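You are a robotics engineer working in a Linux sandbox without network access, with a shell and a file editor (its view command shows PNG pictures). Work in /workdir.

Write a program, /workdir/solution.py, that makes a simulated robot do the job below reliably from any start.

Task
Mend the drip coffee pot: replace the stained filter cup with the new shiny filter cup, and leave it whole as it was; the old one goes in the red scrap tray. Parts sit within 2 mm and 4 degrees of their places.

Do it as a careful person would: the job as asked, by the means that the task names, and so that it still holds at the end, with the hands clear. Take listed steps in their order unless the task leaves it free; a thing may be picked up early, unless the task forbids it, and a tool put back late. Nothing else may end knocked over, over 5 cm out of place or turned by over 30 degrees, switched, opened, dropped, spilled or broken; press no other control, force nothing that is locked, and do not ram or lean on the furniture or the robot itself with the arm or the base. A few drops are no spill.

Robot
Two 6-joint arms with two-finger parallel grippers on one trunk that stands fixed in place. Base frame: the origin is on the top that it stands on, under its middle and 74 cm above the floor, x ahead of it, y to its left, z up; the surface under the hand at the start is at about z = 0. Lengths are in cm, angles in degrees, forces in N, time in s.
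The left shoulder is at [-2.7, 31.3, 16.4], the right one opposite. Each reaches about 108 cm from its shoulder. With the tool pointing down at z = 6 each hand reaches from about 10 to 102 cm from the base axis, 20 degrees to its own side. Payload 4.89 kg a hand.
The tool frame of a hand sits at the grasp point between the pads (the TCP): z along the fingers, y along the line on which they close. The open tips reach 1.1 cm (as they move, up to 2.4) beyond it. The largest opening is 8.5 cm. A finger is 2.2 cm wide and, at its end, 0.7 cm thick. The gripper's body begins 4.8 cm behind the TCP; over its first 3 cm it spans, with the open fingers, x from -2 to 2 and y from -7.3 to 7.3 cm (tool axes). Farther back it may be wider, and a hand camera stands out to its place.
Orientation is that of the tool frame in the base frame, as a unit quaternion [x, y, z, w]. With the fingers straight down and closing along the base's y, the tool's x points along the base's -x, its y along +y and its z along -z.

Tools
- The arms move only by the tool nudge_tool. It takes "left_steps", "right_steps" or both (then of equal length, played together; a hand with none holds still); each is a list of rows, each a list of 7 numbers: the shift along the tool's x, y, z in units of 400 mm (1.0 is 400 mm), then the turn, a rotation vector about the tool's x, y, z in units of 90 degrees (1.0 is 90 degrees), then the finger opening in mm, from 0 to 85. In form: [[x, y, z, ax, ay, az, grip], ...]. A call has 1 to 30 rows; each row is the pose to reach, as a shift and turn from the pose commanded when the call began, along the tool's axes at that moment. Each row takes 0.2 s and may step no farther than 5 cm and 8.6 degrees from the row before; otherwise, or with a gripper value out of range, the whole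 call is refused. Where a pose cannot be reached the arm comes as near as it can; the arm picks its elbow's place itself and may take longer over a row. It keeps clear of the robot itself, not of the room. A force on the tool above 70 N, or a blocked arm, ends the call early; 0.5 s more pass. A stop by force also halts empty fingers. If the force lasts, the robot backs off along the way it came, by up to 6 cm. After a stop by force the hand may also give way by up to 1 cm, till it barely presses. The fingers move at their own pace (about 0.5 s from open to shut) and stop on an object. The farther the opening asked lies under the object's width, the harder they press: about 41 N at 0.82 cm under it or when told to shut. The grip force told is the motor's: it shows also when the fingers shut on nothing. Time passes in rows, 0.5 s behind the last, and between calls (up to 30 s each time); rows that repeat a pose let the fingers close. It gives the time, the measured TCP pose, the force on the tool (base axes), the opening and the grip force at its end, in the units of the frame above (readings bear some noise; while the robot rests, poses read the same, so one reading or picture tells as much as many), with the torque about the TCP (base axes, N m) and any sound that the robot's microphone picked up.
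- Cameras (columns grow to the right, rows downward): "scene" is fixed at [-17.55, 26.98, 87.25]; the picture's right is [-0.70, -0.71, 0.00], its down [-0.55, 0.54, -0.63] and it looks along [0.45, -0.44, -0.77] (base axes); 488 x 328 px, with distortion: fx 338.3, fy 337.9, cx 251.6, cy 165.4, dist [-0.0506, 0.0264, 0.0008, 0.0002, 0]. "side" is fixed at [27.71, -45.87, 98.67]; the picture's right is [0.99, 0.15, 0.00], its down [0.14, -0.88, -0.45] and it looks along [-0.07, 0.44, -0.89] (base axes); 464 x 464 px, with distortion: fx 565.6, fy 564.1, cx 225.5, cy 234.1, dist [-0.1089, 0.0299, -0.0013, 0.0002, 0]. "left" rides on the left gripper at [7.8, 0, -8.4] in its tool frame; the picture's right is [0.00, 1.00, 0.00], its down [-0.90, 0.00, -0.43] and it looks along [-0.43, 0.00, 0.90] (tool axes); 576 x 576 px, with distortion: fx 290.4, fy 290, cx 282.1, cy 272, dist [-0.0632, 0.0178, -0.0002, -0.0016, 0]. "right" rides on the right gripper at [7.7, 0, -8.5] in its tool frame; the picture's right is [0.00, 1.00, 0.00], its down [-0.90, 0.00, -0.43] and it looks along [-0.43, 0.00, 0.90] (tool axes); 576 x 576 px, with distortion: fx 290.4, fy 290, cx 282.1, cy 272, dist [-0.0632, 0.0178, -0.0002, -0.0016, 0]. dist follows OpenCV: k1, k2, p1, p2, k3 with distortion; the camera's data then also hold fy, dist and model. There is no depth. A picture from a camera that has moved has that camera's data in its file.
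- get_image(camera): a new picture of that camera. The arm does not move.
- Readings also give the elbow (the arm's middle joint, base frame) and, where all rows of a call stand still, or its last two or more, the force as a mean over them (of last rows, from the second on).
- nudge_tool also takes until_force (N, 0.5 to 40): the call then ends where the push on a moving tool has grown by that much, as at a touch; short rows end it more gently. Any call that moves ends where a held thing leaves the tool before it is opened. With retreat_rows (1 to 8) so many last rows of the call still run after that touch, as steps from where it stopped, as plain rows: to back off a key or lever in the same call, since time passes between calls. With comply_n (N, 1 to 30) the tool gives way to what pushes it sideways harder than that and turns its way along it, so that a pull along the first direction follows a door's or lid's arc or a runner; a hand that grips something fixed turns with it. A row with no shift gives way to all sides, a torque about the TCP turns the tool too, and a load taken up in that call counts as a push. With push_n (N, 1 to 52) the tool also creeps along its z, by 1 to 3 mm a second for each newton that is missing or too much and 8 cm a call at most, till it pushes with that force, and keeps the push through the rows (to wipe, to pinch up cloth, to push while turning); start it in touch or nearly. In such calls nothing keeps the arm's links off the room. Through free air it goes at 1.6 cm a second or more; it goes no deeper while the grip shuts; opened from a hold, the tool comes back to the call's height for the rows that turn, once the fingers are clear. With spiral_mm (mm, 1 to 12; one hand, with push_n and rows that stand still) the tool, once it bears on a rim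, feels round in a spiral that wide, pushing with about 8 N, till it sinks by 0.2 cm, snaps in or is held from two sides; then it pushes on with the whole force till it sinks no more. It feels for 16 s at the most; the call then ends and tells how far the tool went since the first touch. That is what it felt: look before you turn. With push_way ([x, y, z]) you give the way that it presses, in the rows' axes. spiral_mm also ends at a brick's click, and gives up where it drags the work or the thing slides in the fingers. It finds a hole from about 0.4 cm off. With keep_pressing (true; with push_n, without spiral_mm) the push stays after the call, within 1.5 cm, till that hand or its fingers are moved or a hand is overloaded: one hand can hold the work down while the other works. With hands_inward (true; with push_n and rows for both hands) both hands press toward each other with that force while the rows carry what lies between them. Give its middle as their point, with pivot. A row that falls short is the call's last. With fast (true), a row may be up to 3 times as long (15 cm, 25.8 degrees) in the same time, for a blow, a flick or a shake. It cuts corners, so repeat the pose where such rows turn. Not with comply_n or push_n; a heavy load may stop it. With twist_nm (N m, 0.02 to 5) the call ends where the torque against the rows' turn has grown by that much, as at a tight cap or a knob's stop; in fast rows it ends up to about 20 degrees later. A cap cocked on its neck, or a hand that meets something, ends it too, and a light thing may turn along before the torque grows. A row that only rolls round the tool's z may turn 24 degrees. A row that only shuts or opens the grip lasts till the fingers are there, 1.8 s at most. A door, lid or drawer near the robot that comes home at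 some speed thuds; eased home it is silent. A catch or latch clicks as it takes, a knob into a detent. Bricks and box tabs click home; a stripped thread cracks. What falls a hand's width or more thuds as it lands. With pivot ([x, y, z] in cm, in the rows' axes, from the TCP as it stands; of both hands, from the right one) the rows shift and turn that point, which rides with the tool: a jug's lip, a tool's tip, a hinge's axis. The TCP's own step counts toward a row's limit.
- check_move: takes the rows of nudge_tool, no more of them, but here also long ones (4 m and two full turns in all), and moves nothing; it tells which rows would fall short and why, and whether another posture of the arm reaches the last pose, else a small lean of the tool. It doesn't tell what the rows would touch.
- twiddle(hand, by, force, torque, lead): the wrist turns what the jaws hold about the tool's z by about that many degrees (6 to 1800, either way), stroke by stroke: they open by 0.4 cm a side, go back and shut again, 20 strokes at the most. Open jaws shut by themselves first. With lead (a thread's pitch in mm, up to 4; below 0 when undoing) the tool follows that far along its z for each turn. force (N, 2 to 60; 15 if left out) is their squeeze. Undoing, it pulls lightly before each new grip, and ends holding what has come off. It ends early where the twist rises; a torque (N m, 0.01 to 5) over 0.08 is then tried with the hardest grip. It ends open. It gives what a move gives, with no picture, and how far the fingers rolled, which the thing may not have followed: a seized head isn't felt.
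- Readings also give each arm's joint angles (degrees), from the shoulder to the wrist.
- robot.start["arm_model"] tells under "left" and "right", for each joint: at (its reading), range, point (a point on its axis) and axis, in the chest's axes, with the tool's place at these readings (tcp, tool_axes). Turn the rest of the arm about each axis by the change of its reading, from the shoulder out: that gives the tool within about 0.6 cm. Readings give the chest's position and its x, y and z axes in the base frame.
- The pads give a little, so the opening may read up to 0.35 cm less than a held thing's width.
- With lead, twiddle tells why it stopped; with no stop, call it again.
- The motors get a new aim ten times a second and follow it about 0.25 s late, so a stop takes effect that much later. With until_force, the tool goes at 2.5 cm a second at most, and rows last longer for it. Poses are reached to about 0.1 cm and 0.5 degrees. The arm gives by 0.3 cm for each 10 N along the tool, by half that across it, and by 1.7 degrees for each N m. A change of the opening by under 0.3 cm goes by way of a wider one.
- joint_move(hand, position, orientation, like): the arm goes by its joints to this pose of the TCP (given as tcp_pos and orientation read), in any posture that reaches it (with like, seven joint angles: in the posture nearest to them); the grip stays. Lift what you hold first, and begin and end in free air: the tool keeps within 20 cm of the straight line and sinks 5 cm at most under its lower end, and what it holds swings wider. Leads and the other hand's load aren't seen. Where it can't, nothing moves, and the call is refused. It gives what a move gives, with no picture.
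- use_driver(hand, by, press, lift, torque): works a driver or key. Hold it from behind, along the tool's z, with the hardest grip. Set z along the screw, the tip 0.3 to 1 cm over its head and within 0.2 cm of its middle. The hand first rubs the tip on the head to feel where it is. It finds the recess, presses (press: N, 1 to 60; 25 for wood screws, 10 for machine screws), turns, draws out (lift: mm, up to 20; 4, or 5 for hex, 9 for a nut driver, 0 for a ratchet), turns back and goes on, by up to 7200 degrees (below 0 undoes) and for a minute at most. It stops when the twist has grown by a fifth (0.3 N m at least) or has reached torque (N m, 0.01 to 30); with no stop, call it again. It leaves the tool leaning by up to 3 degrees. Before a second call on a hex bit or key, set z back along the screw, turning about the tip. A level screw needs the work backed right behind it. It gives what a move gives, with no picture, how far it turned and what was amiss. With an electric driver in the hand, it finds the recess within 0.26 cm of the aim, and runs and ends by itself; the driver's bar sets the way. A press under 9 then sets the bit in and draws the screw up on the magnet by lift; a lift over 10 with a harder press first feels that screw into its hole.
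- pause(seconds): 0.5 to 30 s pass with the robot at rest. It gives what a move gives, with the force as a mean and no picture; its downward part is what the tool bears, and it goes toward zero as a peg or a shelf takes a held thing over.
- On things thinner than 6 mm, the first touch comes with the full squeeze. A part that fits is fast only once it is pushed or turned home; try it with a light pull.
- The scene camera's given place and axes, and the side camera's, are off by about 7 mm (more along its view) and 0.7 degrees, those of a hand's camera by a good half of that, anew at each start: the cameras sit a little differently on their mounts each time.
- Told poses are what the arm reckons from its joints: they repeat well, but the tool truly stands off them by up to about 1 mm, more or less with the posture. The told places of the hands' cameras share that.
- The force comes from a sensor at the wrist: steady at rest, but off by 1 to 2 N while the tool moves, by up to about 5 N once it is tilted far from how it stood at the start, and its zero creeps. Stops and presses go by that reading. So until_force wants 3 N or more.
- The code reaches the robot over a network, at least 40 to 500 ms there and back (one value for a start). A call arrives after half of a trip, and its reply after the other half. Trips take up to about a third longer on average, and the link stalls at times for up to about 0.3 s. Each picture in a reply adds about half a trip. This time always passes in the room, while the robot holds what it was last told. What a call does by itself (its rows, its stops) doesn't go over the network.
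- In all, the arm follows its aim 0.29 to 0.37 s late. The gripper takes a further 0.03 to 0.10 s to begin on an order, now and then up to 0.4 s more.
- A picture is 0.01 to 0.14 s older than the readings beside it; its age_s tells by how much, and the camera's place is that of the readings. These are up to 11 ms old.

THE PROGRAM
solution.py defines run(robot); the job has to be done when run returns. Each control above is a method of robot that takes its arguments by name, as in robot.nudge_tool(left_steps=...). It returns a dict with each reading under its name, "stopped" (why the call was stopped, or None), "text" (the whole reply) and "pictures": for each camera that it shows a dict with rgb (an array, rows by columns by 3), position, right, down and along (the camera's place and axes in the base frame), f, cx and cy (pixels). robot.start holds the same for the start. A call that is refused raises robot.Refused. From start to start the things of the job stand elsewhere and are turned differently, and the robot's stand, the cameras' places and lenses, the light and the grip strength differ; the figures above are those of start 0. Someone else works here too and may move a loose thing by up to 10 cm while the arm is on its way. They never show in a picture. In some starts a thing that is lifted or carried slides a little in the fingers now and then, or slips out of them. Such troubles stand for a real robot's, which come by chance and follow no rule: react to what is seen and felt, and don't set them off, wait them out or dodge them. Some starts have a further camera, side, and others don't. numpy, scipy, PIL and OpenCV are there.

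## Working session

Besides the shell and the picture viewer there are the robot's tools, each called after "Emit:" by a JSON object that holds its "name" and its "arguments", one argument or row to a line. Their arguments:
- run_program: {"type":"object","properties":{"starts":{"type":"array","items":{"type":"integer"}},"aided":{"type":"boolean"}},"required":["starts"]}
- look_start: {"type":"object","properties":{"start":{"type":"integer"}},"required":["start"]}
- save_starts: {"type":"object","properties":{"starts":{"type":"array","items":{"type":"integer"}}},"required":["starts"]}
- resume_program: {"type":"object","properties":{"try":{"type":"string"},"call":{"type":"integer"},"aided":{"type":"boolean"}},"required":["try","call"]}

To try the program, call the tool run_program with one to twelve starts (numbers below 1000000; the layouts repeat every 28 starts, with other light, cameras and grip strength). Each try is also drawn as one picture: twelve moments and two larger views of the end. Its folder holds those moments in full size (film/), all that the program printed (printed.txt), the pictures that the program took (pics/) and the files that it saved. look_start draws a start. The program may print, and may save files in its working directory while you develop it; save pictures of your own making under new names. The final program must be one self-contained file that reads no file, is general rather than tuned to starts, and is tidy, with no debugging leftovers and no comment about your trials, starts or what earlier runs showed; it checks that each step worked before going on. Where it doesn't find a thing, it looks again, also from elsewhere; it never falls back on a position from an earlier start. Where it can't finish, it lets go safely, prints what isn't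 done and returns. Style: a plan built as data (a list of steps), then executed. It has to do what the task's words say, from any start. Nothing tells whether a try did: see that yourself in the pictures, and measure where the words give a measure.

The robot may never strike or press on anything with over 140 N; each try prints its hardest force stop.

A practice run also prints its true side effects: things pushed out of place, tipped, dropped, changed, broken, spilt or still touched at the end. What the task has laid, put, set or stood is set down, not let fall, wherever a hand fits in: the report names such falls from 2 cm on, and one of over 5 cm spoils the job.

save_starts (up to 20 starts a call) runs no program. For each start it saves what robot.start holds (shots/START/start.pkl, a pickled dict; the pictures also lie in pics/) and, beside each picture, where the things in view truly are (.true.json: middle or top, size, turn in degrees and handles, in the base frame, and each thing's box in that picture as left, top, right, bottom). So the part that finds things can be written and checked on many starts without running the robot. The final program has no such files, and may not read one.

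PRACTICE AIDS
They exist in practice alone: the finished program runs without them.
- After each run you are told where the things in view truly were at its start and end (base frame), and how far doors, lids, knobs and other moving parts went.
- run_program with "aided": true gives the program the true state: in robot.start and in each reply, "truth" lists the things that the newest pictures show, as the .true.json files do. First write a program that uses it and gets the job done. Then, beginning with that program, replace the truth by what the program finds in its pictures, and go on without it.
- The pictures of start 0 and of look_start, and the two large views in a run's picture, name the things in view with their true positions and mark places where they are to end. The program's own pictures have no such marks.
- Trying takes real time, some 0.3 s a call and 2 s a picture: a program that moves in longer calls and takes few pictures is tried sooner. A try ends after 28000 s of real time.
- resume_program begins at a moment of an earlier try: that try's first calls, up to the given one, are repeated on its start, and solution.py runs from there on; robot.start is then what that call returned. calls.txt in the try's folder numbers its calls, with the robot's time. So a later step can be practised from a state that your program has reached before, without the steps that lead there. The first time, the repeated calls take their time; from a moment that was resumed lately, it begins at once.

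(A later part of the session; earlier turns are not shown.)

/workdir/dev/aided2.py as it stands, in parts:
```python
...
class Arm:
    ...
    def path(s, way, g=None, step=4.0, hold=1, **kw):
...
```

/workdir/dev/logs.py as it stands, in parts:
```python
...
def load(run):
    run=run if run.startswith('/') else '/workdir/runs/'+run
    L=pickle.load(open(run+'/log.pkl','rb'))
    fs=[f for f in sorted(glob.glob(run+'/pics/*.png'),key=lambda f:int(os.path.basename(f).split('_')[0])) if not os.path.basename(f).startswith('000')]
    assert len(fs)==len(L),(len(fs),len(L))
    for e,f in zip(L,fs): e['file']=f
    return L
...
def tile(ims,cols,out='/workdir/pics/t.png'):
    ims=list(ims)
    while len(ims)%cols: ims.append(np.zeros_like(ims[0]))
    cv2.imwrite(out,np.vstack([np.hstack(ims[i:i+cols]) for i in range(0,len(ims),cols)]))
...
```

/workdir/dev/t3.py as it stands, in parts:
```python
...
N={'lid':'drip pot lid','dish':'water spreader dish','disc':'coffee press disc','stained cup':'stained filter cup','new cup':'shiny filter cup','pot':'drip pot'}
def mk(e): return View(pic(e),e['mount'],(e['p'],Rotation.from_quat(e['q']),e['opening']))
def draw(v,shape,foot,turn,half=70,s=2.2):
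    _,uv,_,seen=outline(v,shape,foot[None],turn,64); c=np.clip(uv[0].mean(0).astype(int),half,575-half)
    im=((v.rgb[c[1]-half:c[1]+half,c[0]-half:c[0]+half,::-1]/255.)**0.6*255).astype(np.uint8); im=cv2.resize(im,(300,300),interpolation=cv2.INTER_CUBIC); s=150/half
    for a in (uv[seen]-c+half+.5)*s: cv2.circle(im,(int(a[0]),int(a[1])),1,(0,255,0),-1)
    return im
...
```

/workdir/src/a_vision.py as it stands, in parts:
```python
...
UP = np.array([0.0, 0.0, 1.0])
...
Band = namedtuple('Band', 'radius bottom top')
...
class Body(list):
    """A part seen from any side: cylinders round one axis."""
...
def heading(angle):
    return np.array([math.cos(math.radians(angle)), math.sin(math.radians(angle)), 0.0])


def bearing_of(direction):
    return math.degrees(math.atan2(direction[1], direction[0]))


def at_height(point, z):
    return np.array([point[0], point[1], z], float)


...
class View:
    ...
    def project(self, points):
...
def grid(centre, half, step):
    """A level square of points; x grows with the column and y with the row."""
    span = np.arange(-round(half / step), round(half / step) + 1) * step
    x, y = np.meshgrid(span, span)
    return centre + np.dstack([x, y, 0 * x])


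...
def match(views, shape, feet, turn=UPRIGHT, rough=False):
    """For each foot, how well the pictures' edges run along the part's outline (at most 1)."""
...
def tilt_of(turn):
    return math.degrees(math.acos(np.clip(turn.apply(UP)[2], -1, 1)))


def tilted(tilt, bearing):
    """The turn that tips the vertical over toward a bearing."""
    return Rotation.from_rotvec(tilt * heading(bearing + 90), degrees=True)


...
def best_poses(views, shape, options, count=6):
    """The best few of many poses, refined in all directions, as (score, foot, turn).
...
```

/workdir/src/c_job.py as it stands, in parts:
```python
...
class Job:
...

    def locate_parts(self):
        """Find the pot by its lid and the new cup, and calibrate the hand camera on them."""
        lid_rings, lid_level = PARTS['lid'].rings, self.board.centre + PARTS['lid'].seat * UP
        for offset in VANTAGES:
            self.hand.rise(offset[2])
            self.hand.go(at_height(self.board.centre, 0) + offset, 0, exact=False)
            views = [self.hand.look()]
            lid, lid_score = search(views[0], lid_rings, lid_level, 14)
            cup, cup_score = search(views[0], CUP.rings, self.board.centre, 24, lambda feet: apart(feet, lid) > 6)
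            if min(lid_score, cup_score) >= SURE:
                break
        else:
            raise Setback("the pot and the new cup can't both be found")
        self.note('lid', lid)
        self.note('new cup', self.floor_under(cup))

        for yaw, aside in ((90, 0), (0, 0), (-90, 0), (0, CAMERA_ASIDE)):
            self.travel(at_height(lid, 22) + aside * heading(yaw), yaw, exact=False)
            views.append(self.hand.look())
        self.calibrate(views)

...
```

Emit:
{"name": "run_program", "arguments": {
  "starts": [52,53,59,64],
  "aided": true
}}

```text
start 52: the program ran to its end; ended at 261 s after 121 calls; force stops 0; side effects: none; picture: runs/019_start52/film.png
truly, at the start (base frame, cm): drip pot middle [15.7, -11.6, 4.2], turned -90.0 degrees; shiny filter cup middle [18.7, -23.9, 4.2], turned -180.0 degrees; drip pot lid middle [15.7, -11.5, 14.5], turned -90.0 degrees; stained filter cup middle [15.7, -11.5, 9.4], turned -90.0 degrees; scrap top [17.4, 15.1, 0.4], turned -76.0 degrees; drip coffee pot leaflet middle [39.8, -11.1, 13.3], turned -80.0 degrees; dial middle [70.0, -14.0, 20.8], turned to 0.0 degrees (shut 0.0, open 355.0); kitchen timer middle [70.0, -14.0, 17.7], turned 0.0 degrees; kitchen scale middle [73.0, -40.0, 16.9], turned 0.0 degrees; kitchen scale tare button middle [78.5, -48.6, 17.9], slid to -0.0 (shut 0.0, open 0.2)
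truly, at the end (base frame, cm): drip pot middle [15.7, -11.6, 4.2], turned -90.0 degrees; shiny filter cup middle [18.7, -23.9, 4.2], turned -180.0 degrees; water spreader dish middle [15.9, -11.5, 12.9], turned -89.0 degrees; drip pot lid middle [3.3, -16.3, 2.1], turned 100.0 degrees; stained filter cup middle [15.8, -11.5, 9.4], turned -90.0 degrees; scrap top [14.4, 14.1, 0.4], turned -48.0 degrees; drip coffee pot leaflet middle [40.1, -11.1, 13.3], turned -79.0 degrees; dial middle [70.0, -14.0, 20.8], turned to 0.0 degrees (shut 0.0, open 355.0); kitchen timer middle [70.0, -14.0, 17.7], turned 0.0 degrees; coffee board middle [15.7, -11.5, 0.4], turned -90.0 degrees
truly, parts that move: dial turns from 0 (shut) to 355 (open) degrees: 0 at the start, 0 to 0 on the way, 0 at the end; kitchen scale tare button slides from 0 (shut) to 2 (open) mm: -0 at the start, -0 to -0 on the way, -0 at the end; bag clip jaw turns from 0 (shut) to 110 (open) degrees: -0 at the start, -0 to -0 on the way, -0 at the end
DROP lid [ 15.59 -11.52  21.8 ] tilt 25 @28
take off the lid: the lid slipped out of the fingers @28
take off the lid: the hand met something on the way to the lid @39
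take off the lid: the lid can't be found @52
take off the lid: the fingers didn't close on the lid @64
take off the lid: the hand met something on the way to the lid @75
take off the lid: the hand met something on the way to the lid @91
take off the lid: the hand met something on the way to the lid @107
take off the lid: the lid can't be found @120
Not done: take off the lid; take off the spreader dish; take out the press disc; measure the tray; put the stained cup in the tray; fit the new cup; put the press disc back; put the spreader dish back; put the lid back @121

start 53: the program ran to its end; ended at 320 s after 161 calls; force stops 0; side effects: none; picture: runs/019_start53/film.png
truly, at the start (base frame, cm): drip pot middle [15.9, -10.8, 4.2], turned -90.0 degrees; shiny filter cup middle [18.8, -23.1, 4.2], turned 180.0 degrees; drip pot lid middle [15.9, -10.7, 14.5], turned -90.0 degrees; stained filter cup middle [15.9, -10.7, 9.4], turned -90.0 degrees; scrap top [16.3, 16.1, 0.4], turned -75.0 degrees; dial middle [70.0, -14.0, 20.8], turned to 0.0 degrees (shut 0.0, open 355.0); kitchen timer middle [70.0, -14.0, 17.7], turned 0.0 degrees; drip coffee pot leaflet middle [38.1, -13.0, 13.3], turned -91.0 degrees; kitchen scale middle [73.0, -40.0, 16.9], turned 0.0 degrees; kitchen scale tare button middle [78.5, -48.6, 17.9], slid to -0.0 (shut 0.0, open 0.2); empty can middle [87.0, -10.0, 21.9], turned 0.0 degrees
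truly, at the end (base frame, cm): drip pot middle [15.9, -10.8, 4.2], turned -90.0 degrees; shiny filter cup middle [18.8, -23.1, 4.2], turned 180.0 degrees; coffee press disc middle [16.0, -10.8, 8.9], turned -70.0 degrees; water spreader dish middle [19.8, 2.0, 2.1], turned -90.0 degrees; drip pot lid middle [11.7, 1.6, 3.1], turned -90.0 degrees; stained filter cup middle [15.9, -10.8, 9.4], turned -90.0 degrees; scrap top [16.3, 16.1, 0.4], turned -75.0 degrees; drip coffee pot leaflet middle [38.5, -13.1, 13.3], turned -91.0 degrees; dial middle [70.0, -14.0, 20.8], turned to 0.0 degrees (shut 0.0, open 355.0); coffee board middle [15.9, -10.7, 0.4], turned -90.0 degrees; red scrap tray middle [16.3, 16.1, 1.4], turned -75.0 degrees; kitchen timer middle [70.0, -14.0, 17.7], turned 0.0 degrees
truly, parts that move: dial turns from 0 (shut) to 355 (open) degrees: 0 at the start, 0 to 0 on the way, 0 at the end; kitchen scale tare button slides from 0 (shut) to 2 (open) mm: -0 at the start, -0 to -0 on the way, -0 at the end; bag clip jaw turns from 0 (shut) to 110 (open) degrees: -0 at the start, -0 to -0 on the way, -0 at the end
DROP dish [19.7   1.94 18.44] tilt 10 @44
take off the spreader dish: the dish slipped out of the fingers @44
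DROP disc [ 15.79 -10.78  20.6 ] tilt 0 @79
take out the press disc: the disc slipped out of the fingers @79
take out the press disc: the hand met something on the way to the disc @90
take out the press disc: the hand met something on the way to the disc @100
take out the press disc: the disc can't be found @113
take out the press disc: the fingers didn't close on the disc @124
take out the press disc: the hand met something on the way to the disc @135
take out the press disc: the disc can't be found @148
take out the press disc: the disc can't be found @160
Not done: take out the press disc; measure the tray; put the stained cup in the tray; fit the new cup; put the press disc back; put the spreader dish back; put the lid back @161

start 59: the program crashed; ended at 76 s after 37 calls; force stops 0; side effects: none; picture: runs/019_start59/film.png
truly, at the start (base frame, cm): drip pot middle [39.3, -3.4, 4.2], turned 90.0 degrees; shiny filter cup middle [36.3, 8.9, 4.2], turned 0.0 degrees; drip pot lid middle [39.3, -3.5, 14.5], turned 90.0 degrees; stained filter cup middle [39.3, -3.5, 9.4], turned 90.0 degrees; scrap top [37.3, -33.1, 0.4], turned 109.0 degrees; red scrap tray middle [37.3, -33.1, 1.4], turned 109.0 degrees; coffee board middle [39.3, -3.5, 0.4], turned 90.0 degrees
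truly, at the end (base frame, cm): drip pot middle [39.3, -3.4, 4.2], turned 90.0 degrees; shiny filter cup middle [36.3, 8.9, 4.2], turned 0.0 degrees; water spreader dish middle [39.4, -3.4, 12.9], turned 90.0 degrees; drip pot lid middle [40.8, -11.7, 2.8], turned -158.0 degrees; stained filter cup middle [39.3, -3.5, 9.4], turned 90.0 degrees; scrap top [37.3, -33.1, 0.4], turned 109.0 degrees; coffee board middle [39.3, -3.5, 0.4], turned 90.0 degrees; drip coffee pot leaflet middle [17.0, -1.8, 13.3], turned 88.0 degrees
DROP lid [38.68 -5.45 21.9 ] tilt 0 @29
take off the lid: the lid slipped out of the fingers @29
Traceback (most recent call last):
  File "solution.py", line 1319, in run
    _run(rb)
    ~~~~^^^^
  File "solution.py", line 1248, in run
    if not attempt(robot, job, step):
           ~~~~~~~^^^^^^^^^^^^^^^^^^
  File "solution.py", line 1236, in attempt
    step.action(job, *step.arguments)
    ~~~~~~~~~~~^^^^^^^^^^^^^^^^^^^^^^
  File "solution.py", line 1013, in transfer
    self.find_again(min(self.strays))
    ~~~~~~~~~~~~~~~^^^^^^^^^^^^^^^^^^
  File "solution.py", line 1305, in find_again
    try: fa(s,n)
         ~~^^^^^
  File "solution.py", line 824, in find_again
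    self.stack = [member for member in self.stack if member != name] + [name] * on_pot
                                                                       ~~~~~~~^~~~~~~~
TypeError: can't multiply sequence by non-int of type 'numpy.bool'

start 64: the program crashed; ended at 131 s after 72 calls; force stops 0; side effects: none; picture: runs/019_start64/film.png
truly, at the start (base frame, cm): drip pot middle [39.3, -3.4, 4.2], turned 90.0 degrees; shiny filter cup middle [36.3, 8.9, 4.2], turned 0.0 degrees; drip pot lid middle [39.3, -3.5, 14.5], turned 90.0 degrees; stained filter cup middle [39.3, -3.5, 9.4], turned 90.0 degrees; scrap top [38.9, -34.6, 0.4], turned 74.0 degrees; red scrap tray middle [38.9, -34.6, 1.4], turned 74.0 degrees; drip coffee pot leaflet middle [17.4, -3.8, 13.3], turned 85.0 degrees; coffee board middle [39.3, -3.5, 0.4], turned 90.0 degrees
truly, at the end (base frame, cm): drip pot middle [39.3, -3.4, 4.2], turned 90.0 degrees; shiny filter cup middle [36.3, 8.9, 4.2], turned 0.0 degrees; water spreader dish middle [39.3, -3.5, 12.9], turned 90.0 degrees; drip pot lid middle [35.4, -16.0, 3.1], turned 60.0 degrees; stained filter cup middle [39.3, -3.5, 9.4], turned 90.0 degrees; scrap top [38.9, -34.6, 0.4], turned 74.0 degrees; coffee board middle [39.3, -3.5, 0.4], turned 90.0 degrees; drip coffee pot leaflet middle [17.4, -3.8, 13.3], turned 85.0 degrees
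truly, parts that move: bag clip jaw turns from 0 (shut) to 110 (open) degrees: -0 at the start, -0 to -0 on the way, -0 at the end
DROP lid [ 36.1  -13.6   21.84] tilt 0 @28
take off the lid: the lid slipped out of the fingers @28
DROP dish [39.34 -3.45 18.39] tilt 0 @64
take off the spreader dish: the dish slipped out of the fingers @64
Traceback (most recent call last):
  File "solution.py", line 1319, in run
    _run(rb)
    ~~~~^^^^
  File "solution.py", line 1248, in run
    if not attempt(robot, job, step):
           ~~~~~~~^^^^^^^^^^^^^^^^^^
  File "solution.py", line 1236, in attempt
    step.action(job, *step.arguments)
    ~~~~~~~~~~~^^^^^^^^^^^^^^^^^^^^^^
  File "solution.py", line 1013, in transfer
    self.find_again(min(self.strays))
    ~~~~~~~~~~~~~~~^^^^^^^^^^^^^^^^^^
  File "solution.py", line 1305, in find_again
    try: fa(s,n)
         ~~^^^^^
  File "solution.py", line 824, in find_again
    self.stack = [member for member in self.stack if member != name] + [name] * on_pot
                                                                       ~~~~~~~^~~~~~~~
TypeError: can't multiply sequence by non-int of type 'numpy.bool'
```

```bash
cd /workdir; for r in 019_start52 019_start53 019_start59 019_start64; do echo == $r; grep "best_poses\|FOUND\|reach\|!!!\|pick_askew\|stand_up" runs/$r/trace.txt | cut -c1-190 | head -42; done
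```

```text
== 019_start52
!!! DROP lid [ 15.59 -11.52  21.8 ] tilt 25
!!! take off the lid: the lid slipped out of the fingers
     best_poses 0.47 [ 16.1  -11.45  12.53] t4 | 0.29 [ 15.24 -10.59  12.21] t2 | 0.27 [ 14.82 -12.28  12.48] t1
     best_poses 0.39 [ 14.94 -12.31  12.69] t18 | 0.39 [ 15.49 -12.26  12.95] t22 | 0.38 [ 15.59 -11.54  12.39] t24
     best_poses 0.38 [30.8   1.45  0.95] t7 | 0.35 [ 33.64 -11.33  -0.49] t7 | 0.32 [31.54  1.85  0.55] t17
     best_poses 0.59 [33.31 -9.26  3.27] t134 | 0.43 [20.02 10.59  3.6 ] t140 | 0.43 [ 31.71 -10.31   3.63] t126
  FOUND lid middle [33.99 -7.8   1.7 ] tilt 134 bearing 65 ['pot', 'stained cup', 'disc', 'dish'] TRUE ([3.3, -16.3, 2.1], 130)
    reach True [33.43 -9.    3.79] lean 0 yaw 65
38 pick_askew t79 [33.43 -9.   23.2 ] err [-0.07  0.04 -0.02] yaw 65 op 8.53 F [-0.5, -0.1, -0.1]   
39 pick_askew t83 [33.43 -9.    8.79] err [-0.08 -0.12  6.96] yaw 65 op 8.53 F [-1.7, -0.2, -0.3] stopped in row 17 (left hand):  
!!! take off the lid: the hand met something on the way to the lid
     best_poses 0.30 [30.95  2.26 -0.13] t1 | 0.27 [  4.11 -17.55   0.37] t1 | 0.27 [  2.33 -16.95   0.02] t3
     best_poses 0.37 [  2.95 -18.05   3.6 ] t130 | 0.35 [19.81 10.26  4.19] t132 | 0.33 [20.21 11.15  4.16] t127
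     best_poses 0.31 [ 37.51 -25.14   0.48] t6 | 0.30 [21.3  11.7   0.51] t3 | 0.27 [ 36.25 -27.18   0.39] t5
     best_poses 0.36 [ 35.82 -25.18   3.93] t125 | 0.36 [21.6  10.34  4.01] t131 | 0.33 [ 35.18 -26.     3.86] t133
  FOUND lid middle [33.99 -7.8   1.7 ] tilt 134 bearing 65 ['pot', 'stained cup', 'disc', 'dish'] TRUE ([3.3, -16.3, 2.1], 130)
!!! take off the lid: the lid can't be found
     best_poses 0.32 [31.12  2.3  -0.13] t1 | 0.29 [21.63 13.1   0.56] t7 | 0.28 [  4.08 -17.56   0.45] t1
     best_poses 0.44 [20.19 10.84  3.26] t138 | 0.36 [  2.93 -18.11   3.57] t129 | 0.33 [29.8   0.69  4.1 ] t130
  FOUND lid middle [21.31 11.84  1.58] tilt 138 bearing 42 ['pot', 'stained cup', 'disc', 'dish'] TRUE ([3.3, -16.3, 2.1], 130)
    reach True [20.54 11.16  3.73] lean 15 yaw 42
60 pick_askew t124 [21.51 12.02 23.2 ] err [ 0.01 -0.04 -0.02] yaw 42 op 8.53 F [-0.7, 0.1, 0.0]   
62 pick_askew t132 [21.51 12.02  8.56] err [-0.    0.   -0.05] yaw 42 op 8.53 F [-0.9, 0.7, 0.1]   
63 pick_askew t135 [20.54 11.16  3.73] err [0.03 0.02 0.08] yaw 42 op 8.53 F [-0.4, -0.1, 0.5]   
64 pick_askew t137 [20.57 11.18  3.81] err [0.   0.01 0.02] yaw 42 op 0.32 F [-1.0, -0.5, 2.5]   
!!! take off the lid: the fingers didn't close on the lid
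     best_poses 0.37 [31.05  1.55  0.17] t5 | 0.32 [30.63  2.82 -0.74] t20 | 0.32 [  2.33 -17.1    0.03] t7
     best_poses 0.49 [  2.46 -17.88   3.37] t129 | 0.44 [29.66  1.09  3.93] t129 | 0.37 [32.66  3.38  4.05] t125
  FOUND lid middle [  3.22 -16.29   1.97] tilt 129 bearing 65 ['pot', 'stained cup', 'disc', 'dish'] TRUE ([3.3, -16.3, 2.1], 130)
    reach True [  2.84 -17.09   3.69] lean 45 yaw 65
74 pick_askew t157 [  4.36 -13.89  23.2 ] err [-0.13  0.    0.07] yaw 65 op 8.53 F [-1.6, 1.9, 0.1]   
75 pick_askew t164 [  4.36 -13.89   7.22] err [-0.04 -0.01  2.53] yaw 65 op 8.53 F [-2.1, 1.2, -0.2] stopped in row 30 (left hand):  
!!! take off the lid: the hand met something on the way to the lid
     best_poses 0.31 [  4.08 -17.55   0.46] t1 | 0.30 [30.69  1.43  0.8 ] t5 | 0.28 [  2.27 -17.06  -0.03] t5
     best_poses 0.34 [  2.96 -18.07   3.67] t130 | 0.31 [18.09 12.34  3.8 ] t134 | 0.31 [  3.15 -16.59   3.25] t131
     best_poses 0.50 [ 40.16 -24.71   0.48] t6 | 0.47 [ 39.54 -25.92   1.47] t8 | 0.37 [  2.79 -17.16  -0.26] t5
     best_poses 0.67 [ 37.83 -24.94   4.8 ] t123 | 0.66 [ 36.89 -24.87   4.31] t134 | 0.63 [ 36.94 -24.22   4.34] t138
  FOUND lid middle [ 39.57 -24.24   3.56] tilt 123 bearing 22 ['pot', 'stained cup', 'disc', 'dish'] TRUE ([3.3, -16.3, 2.1], 130)
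    reach True [ 38.14 -24.81   5.38] lean 0 yaw 22
90 pick_askew t197 [ 38.14 -24.81  23.2 ] err [-0.06 -0.17 -0.15] yaw 22 op 8.53 F [-1.3, 0.0, -0.7]   
91 pick_askew t201 [ 38.14 -24.81  10.38] err [-0.08 -0.01  4.27] yaw 22 op 8.53 F [-0.5, -0.4, -0.7] stopped in row 20 (left hand):  
!!! take off the lid: the hand met something on the way to the lid
== 019_start53
!!! DROP dish [19.7   1.94 18.44] tilt 10
!!! take off the spreader dish: the dish slipped out of the fingers
     best_poses 0.75 [19.53  2.63  0.76] t1 | 0.53 [ 32.31 -26.     1.4 ] t5
  FOUND dish middle [19.53  2.63  2.1 ] tilt 0 bearing 0 ['pot', 'stained cup', 'disc'] TRUE ([19.6, 2.7, 2.1], 0)
!!! DROP disc [ 15.79 -10.78  20.6 ] tilt 0
!!! take out the press disc: the disc slipped out of the fingers
     best_poses 0.36 [ 15.77 -10.85  12.68] t8 | 0.28 [ 15.79 -11.37  12.92] t9 | 0.25 [ 16.09 -11.09  11.49] t8
     best_poses 0.45 [ 34.   -27.39  -0.6 ] t4 | 0.42 [ 33.41 -25.66   0.  ] t22
     best_poses 0.54 [ 31.88 -26.54   3.3 ] t119 | 0.52 [31.61  2.41  2.3 ] t115 | 0.45 [30.78 -9.72  3.2 ] t112
  FOUND disc middle [ 32.94 -28.45   2.07] tilt 119 bearing -61 ['pot', 'stained cup'] TRUE ([16.0, -10.8, 8.9], 0)
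    reach True [ 31.95 -26.65   4.02] lean 0 yaw -61
89 pick_askew t178 [ 31.95 -26.65  21.8 ] err [-0.06 -0.07 -0.05] yaw -61 op 8.51 F [0.4, -0.5, -0.7]   
90 pick_askew t181 [ 31.95 -26.65   9.02] err [-0.05 -0.11  7.31] yaw -61 op 8.51 F [-0.3, -0.7, 0.1] stopped in row 14 (left hand):  
!!! take out the press disc: the hand met something on the way to the disc
     best_poses 0.42 [ 33.91 -27.33  -0.27] t11 | 0.37 [ 32.21 -26.07   1.49] t3 | 0.36 [ 33.44 -25.51   1.2 ] t6
     best_poses 0.40 [ 32.75 -28.34   3.95] t107 | 0.31 [32.89 -7.32  2.95] t118 | 0.26 [ 31.75 -25.99   3.33] t113
  FOUND disc middle [ 34.35 -27.12   2.18] tilt 11 bearing 26 ['pot', 'stained cup'] TRUE ([16.0, -10.8, 8.9], 0)
    reach True [ 34.89 -26.87   5.12] lean 6 yaw -0
99 pick_askew t199 [ 35.33 -26.66  21.8 ] err [-0.15 -0.14  0.12] yaw -0 op 2.75 F [0.3, -0.5, -0.2]   
100 pick_askew t202 [ 35.33 -26.66  10.1 ] err [-0.11 -0.08  6.64] yaw -0 op 2.75 F [0.9, -0.7, 0.0] stopped in row 13 (left hand):  
!!! take out the press disc: the hand met something on the way to the disc
     best_poses 0.43 [ 33.49 -26.94   0.44] t11 | 0.32 [ 33.58 -26.63   0.01] t9 | 0.30 [20.97 13.55  0.56] t3
     best_poses 0.45 [ 32.28 -26.87   3.94] t125 | 0.39 [ 32.5  -34.68   2.94] t100 | 0.35 [ 31.67 -36.04   3.14] t110
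     best_poses 0.34 [ 32.24 -26.02  -0.02] t3 | 0.28 [ 32.27 -24.75   0.03] t4 | 0.25 [ 18.97 -27.73  -0.13] t1
     best_poses 0.19 [ 22.52 -30.16   2.26] t114 | 0.19 [ 29.24 -12.07   3.4 ] t110 | 0.15 [ 31.92 -28.35   2.55] t114
  FOUND disc middle [ 34.35 -27.12   2.18] tilt 11 bearing 26 ['pot', 'stained cup'] TRUE ([16.0, -10.8, 8.9], 0)
!!! take out the press disc: the disc can't be found
     best_poses 0.51 [ 33.12 -25.77   0.97] t13 | 0.31 [ 33.65 -27.04   0.21] t12 | 0.28 [20.83 13.56  0.76] t1
     best_poses 0.42 [33.   -7.42  3.13] t114 | 0.41 [ 32.38 -26.93   3.67] t112 | 0.38 [31.87  2.46  2.16] t119
  FOUND disc middle [ 32.55 -25.76   3.41] tilt 13 bearing 179 ['pot', 'stained cup'] TRUE ([16.0, -10.8, 8.9], 0)
    reach True [ 31.86 -25.74   6.33] lean 13 yaw 0
121 pick_askew t240 [ 30.72 -25.72  21.8 ] err [0.11 0.05 0.06] yaw 0 op 2.75 F [0.8, -0.9, 0.8]   
122 pick_askew t246 [ 30.72 -25.72  11.2 ] err [0.05 0.01 0.02] yaw 0 op 2.75 F [1.1, -0.8, 0.0]   
123 pick_askew t248 [ 31.86 -25.74   6.33] err [-0.75 -0.04  3.39] yaw 0 op 2.75 F [1.0, -0.8, 0.7] stopped in row 6 (left hand):   
124 pick_askew t249 [ 31.11 -25.78   9.72] err [0.   0.02 0.04] yaw 0 op 0.0 F [0.4, -0.6, 0.4]   
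!!! take out the press disc: the fingers didn't close on the disc
     best_poses 0.50 [ 33.2  -28.12   0.97] t22 | 0.45 [ 34.15 -27.03  -0.02] t7 | 0.44 [ 33.69 -25.7    0.47] t10
     best_poses 0.65 [31.78 -9.54  2.82] t118 | 0.42 [ 30.94 -12.51   3.11] t103 | 0.41 [ 32.4  -26.34   3.47] t113
  FOUND disc middle [33.35 -8.    1.63] tilt 118 bearing 44 ['pot', 'stained cup'] TRUE ([16.0, -10.8, 8.9], 0)
    reach True [31.87 -9.45  3.55] lean 0 yaw 44
134 pick_askew t266 [31.87 -9.45 21.8 ] err [0.02 0.04 0.02] yaw 44 op 8.51 F [0.4, -0.1, -0.3]   
135 pick_askew t271 [31.87 -9.45  8.55] err [-0.02 -0.03  5.41] yaw 44 op 8.51 F [0.1, -1.0, 0.3] stopped in row 18 (left hand):  
== 019_start59
!!! DROP lid [38.68 -5.45 21.9 ] tilt 0
!!! take off the lid: the lid slipped out of the fingers
     best_poses 0.44 [39.42 -3.97 12.27] t1 | 0.43 [38.82 -3.3  12.41] t3
     best_poses 0.49 [38.98 -3.56 12.57] t20 | 0.45 [39.82 -3.62 12.91] t4 | 0.40 [38.55 -3.52 13.9 ] t9
     best_poses 0.36 [ 38.96 -28.17  -0.27] t7 | 0.31 [ 38.51 -28.77   0.38] t6 | 0.25 [ 39.91 -29.14   0.09] t5
     best_poses 0.38 [23.5  11.2   3.95] t125 | 0.31 [ 38.97 -27.21   3.49] t132 | 0.30 [22.43 11.45  3.63] t129
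  FOUND lid middle [38.65 -5.47 18.75] tilt 0 bearing 0 ['pot', 'stained cup', 'disc', 'dish'] TRUE ([40.8, -11.7, 2.8], 130)
== 019_start64
!!! DROP lid [ 36.1  -13.6   21.84] tilt 0
!!! take off the lid: the lid slipped out of the fingers
     best_poses 0.70 [ 36.24 -13.73   0.4 ] t3 | 0.47 [ 36.22 -14.93  -0.14] t2 | 0.41 [ 36.31 -12.89  -0.17] t2
  FOUND lid middle [ 36.24 -13.73   3.05] tilt 0 bearing 0 ['pot', 'stained cup', 'disc', 'dish'] TRUE ([36.1, -13.7, 3.1], 0)
!!! DROP dish [39.34 -3.45 18.39] tilt 0
!!! take off the spreader dish: the dish slipped out of the fingers
     best_poses 0.83 [39.29 -3.44 11.59] t1
  FOUND dish middle [39.32 -3.47 16.37] tilt 0 bearing 0 ['pot', 'stained cup', 'disc'] TRUE ([39.3, -3.5, 12.9], 0)
```

```bash
cd /workdir && cat > dev/t4.py <<'E'
import sys; sys.path[:0]=['dev','src']
from t3 import *
ims=[]
for run in ('019_start52','019_start59'):
    L=load(run); idx=[i for i,e in enumerate(L) if 'find_again' in e['tag']]
    print(run,idx)
    pick=idx[:3]+(idx[6:9] if len(idx)>8 else idx[:3])
    for i in pick:
        e=L[i]; v=mk(e); T={t['name']:t for k in idx[:3] for t in L[k]['truth']}; t=T[N['lid']]
        c=v.project(np.array(t['centre'])).astype(int); h=45; c=np.clip(c,h,575-h)
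        im=((v.rgb[c[1]-h:c[1]+h,c[0]-h:c[0]+h,::-1]/255.)**0.7*255).astype(np.uint8); ims.append(cv2.resize(im,(230,230),interpolation=cv2.INTER_CUBIC))
    print(t)
    full=[cv2.resize(cv2.imread(L[i]['file']),(460,460)) for i in idx[:3]]
    if run.endswith('52'): F=np.hstack(full)
cv2.imwrite('pics/t.png',np.vstack([F,np.hstack(ims[:6]),np.hstack(ims[6:])]))
E
python dev/t4.py
```

```text
019_start52 [9, 10, 11, 12, 13, 14, 15, 16, 17, 18, 19, 20, 21, 22, 23, 24, 25, 26, 27, 28, 29, 30, 31, 32, 33, 34, 35, 36, 37, 38, 39, 40, 41]
{'name': 'drip pot lid', 'centre': [3.3, -16.3, 2.1], 'size': [7.0, 7.0, 4.5], 'yaw': 100.0, 'tilt': 130, 'foot_top_z': [-2.9, 7.0]}
019_start59 [9, 10, 11]
{'name': 'drip pot lid', 'centre': [40.8, -11.7, 2.8], 'size': [7.0, 7.0, 4.5], 'yaw': -158.0, 'tilt': 130, 'foot_top_z': [-2.1, 7.7]}
```

View /workdir/pics/t.png

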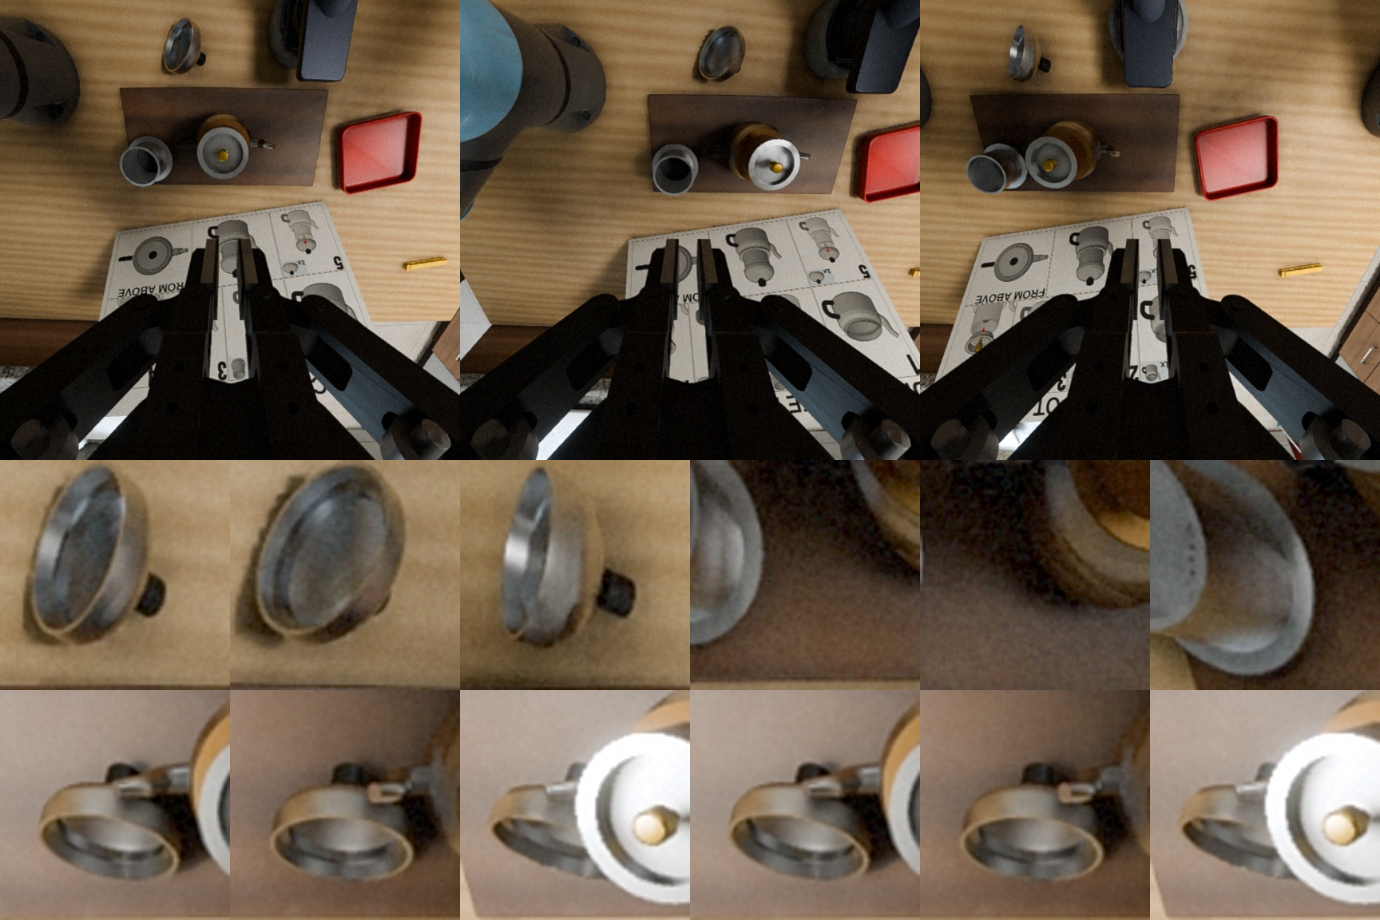

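```bash
cd /workdir && cat > dev/t5.py <<'E'
import sys; sys.path[:0]=['dev','src']
from t3 import *
from scipy.optimize import minimize
S=[]
for run,b in (('019_start52',75),('019_start59',180)):
    L=load(run); idx=[i for i,e in enumerate(L) if 'find_again' in e['tag']][:3]
    V=[mk(L[i]) for i in idx]; t={t['name']:t for k in idx for t in L[k]['truth']}[N['lid']]; c=np.array(t['centre'])
    body=Body([Band(3.5,0,1.2),Band(0.9,3.3,4.5)])
    op=[(tu,grid(c-tu.apply(UP*2.25),0.4,0.2).reshape(-1,3)) for tu in [tilted(130,b) for b in range(0,360,5)]]
    s,f,tu=max(best_poses(V,body,op),key=lambda r:r[0]); print(run,s,f+tu.apply(UP*2.25)-c,tilt_of(tu),bearing_of(tu.apply(UP)))
    S.append([V,f,tu])
def mkb(p): return Body([Band(p[0],0,p[1]),Band(p[2],p[3],4.5)])
def sc(b): return [match(V,b,f[None],tu)[0] for V,f,tu in S]
for h in (0.6,0.8,1.0,1.1,1.2,1.3,1.4,1.6): print('skirt',h,np.array(sc(mkb([3.5,h,0.9,3.3]))))
for r in (3.3,3.4,3.45,3.5): print('r',r,np.array(sc(mkb([r,1.2,0.9,3.3]))))
for k in (2.8,3.0,3.2,3.4,3.6): print('knob',k,np.array(sc(mkb([3.45,1.2,0.9,k]))))
print('rim only',sc(Body([Band(3.42,-0.05,0.05),Band(0.9,3.3,4.5)])))
ims=[draw(v,mkb([3.45,1.2,0.9,3.3]),f,tu,42) for V,f,tu in S for v in V]
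# change masks
def changed(v,r):
    pts=np.array([[x,y,0.8] for x in (-15,15) for y in (-25,25)])+at_height(v.eye,0)
    H=cv2.getPerspectiveTransform(r.project(pts).astype(np.float32),v.project(pts).astype(np.float32)); print('shift',(r.project(pts)-v.project(pts)).ravel())
    a=cv2.GaussianBlur(v.tone,(0,0),1.2); b=cv2.GaussianBlur(cv2.warpPerspective(r.tone,H,(576,576),borderMode=cv2.BORDER_REPLICATE),(0,0),1.2)
    print('gain',np.median(a/b,axis=(0,1))); b*=np.median(a/b,axis=(0,1)); k=np.ones((3,3),np.uint8)
    d=np.maximum(a-cv2.dilate(b,k),cv2.erode(b,k)-a).max(-1); print(np.percentile(d,[50,80,90,95])); return d
out=[]
for run in ('019_start52','019_start59','019_start53','019_start64'):
    L=load(run); i0=[i for i,e in enumerate(L) if 'locate_parts' in e['tag']][0]; i1=[i for i,e in enumerate(L) if 'find_again' in e['tag']][0]
    d=changed(mk(L[i1]),mk(L[i0])); im=np.dstack([np.clip(d*128,0,255)]*3).astype(np.uint8); im[...,2]=np.maximum(im[...,2],(d>0.4)*255); out.append(cv2.resize(im[:384],(450,300)))
cv2.imwrite('pics/t.png',np.vstack([np.hstack(ims),np.hstack(out)]))
E
python dev/t5.py
```

```text
019_start52 0.6377609441731837 [-0.07  0.   -0.18] 129.39561375644584 65.92471761600619
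019_start59 0.41319106630892943 [ 0.18 -0.09 -0.15] 129.12463854629834 171.12791871524408
skirt 0.6 [0.5  0.32]
skirt 0.8 [0.53 0.32]
skirt 1.0 [0.58 0.35]
skirt 1.1 [0.61 0.39]
skirt 1.2 [0.64 0.41]
skirt 1.3 [0.66 0.42]
skirt 1.4 [0.65 0.42]
skirt 1.6 [0.63 0.45]
r 3.3 [0.61 0.37]
r 3.4 [0.65 0.41]
r 3.45 [0.65 0.41]
r 3.5 [0.64 0.41]
knob 2.8 [0.63 0.45]
knob 3.0 [0.62 0.43]
knob 3.2 [0.64 0.42]
knob 3.4 [0.63 0.41]
knob 3.6 [0.58 0.4 ]
rim only [np.float64(0.5274160527594731), np.float64(0.3746952072392969)]
shift [-0.26 10.91 -6.78  6.14 -0.54  5.73 -1.4   2.85]
gain [1.02 1.02 1.02]
[0.37 3.09 7.19 9.03]
shift [ 3.61 -1.69  1.35 -1.81  2.67 -3.21  0.02 -2.2 ]
gain [1.01 1.01 1.01]
[0.12 2.15 5.2  6.31]
shift [ 1.43  3.13 -0.38  2.67  0.92  2.06  0.7   1.14]
gain [1.01 1.01 1.01]
[0.16 2.73 7.52 9.29]
shift [ 1.97 -0.72  1.21 -5.02  1.59 -1.79  1.86 -2.55]
gain [0.98 0.98 0.98]
[0.08 1.98 4.85 6.05]
```

View /workdir/pics/t.png

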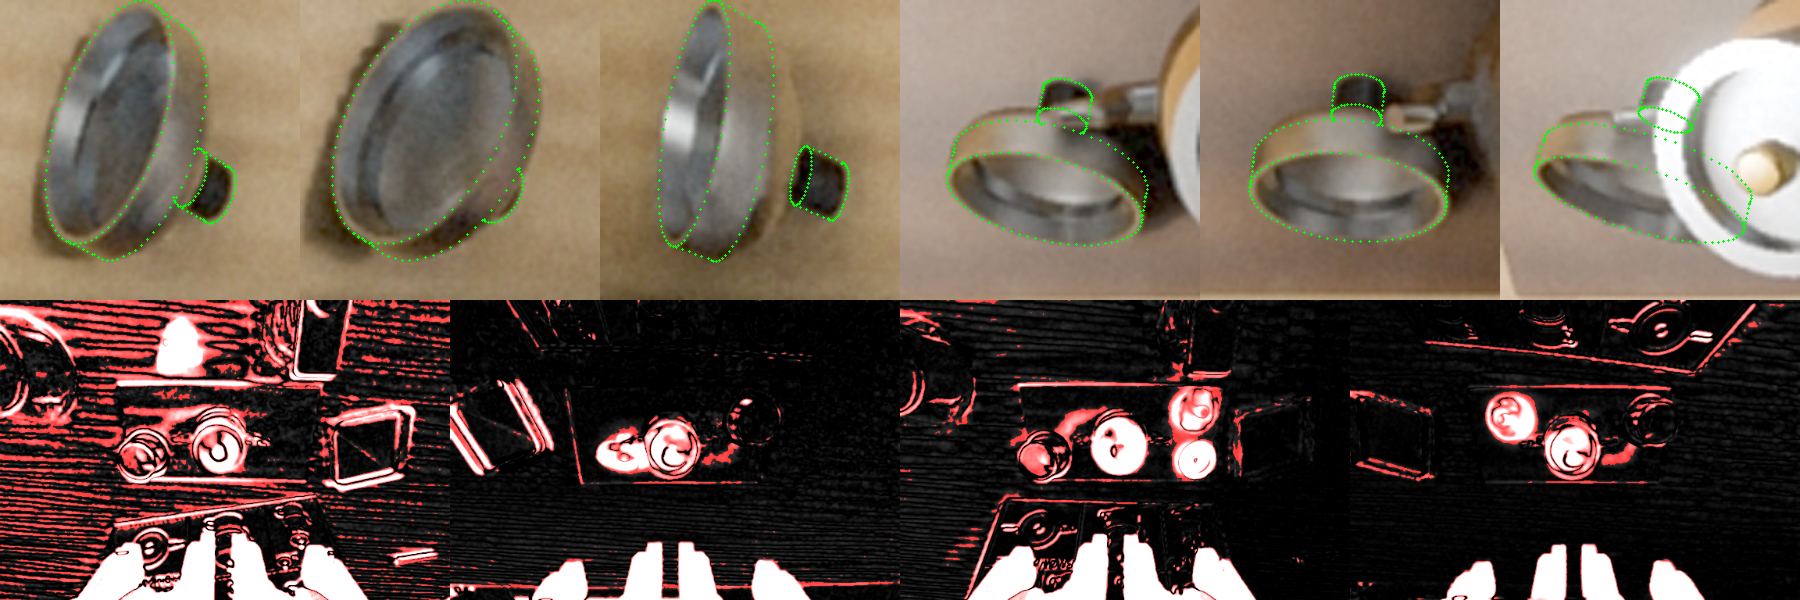

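```bash
cd /workdir && cat > dev/t6.py <<'E'
import sys; sys.path[:0]=['dev','src']
from t3 import *
out=[]
for run in ('019_start52','018_start40','019_start59'):
    L=load(run); idx=[i for i,e in enumerate(L) if 'find_again' in e['tag']][:3] or [0,1,len(L)-1]
    for i in (idx[0],idx[2] if run!='018_start40' else 1):
        v=mk(L[i]); im=((v.rgb[...,::-1]/255.)**0.6*255).astype(np.uint8).copy()
        for z,col in ((0,(0,255,0)),(10,(0,255,255)),(20,(0,0,255))):
            for a in v.project(np.array([7*heading(k)+z*UP for k in range(0,360,6)])): cv2.circle(im,(int(a[0]),int(a[1])),1,col,-1)
        out.append(im[:330])
tile(out,2)
E
python dev/t6.py
```

```text
(no output)
```

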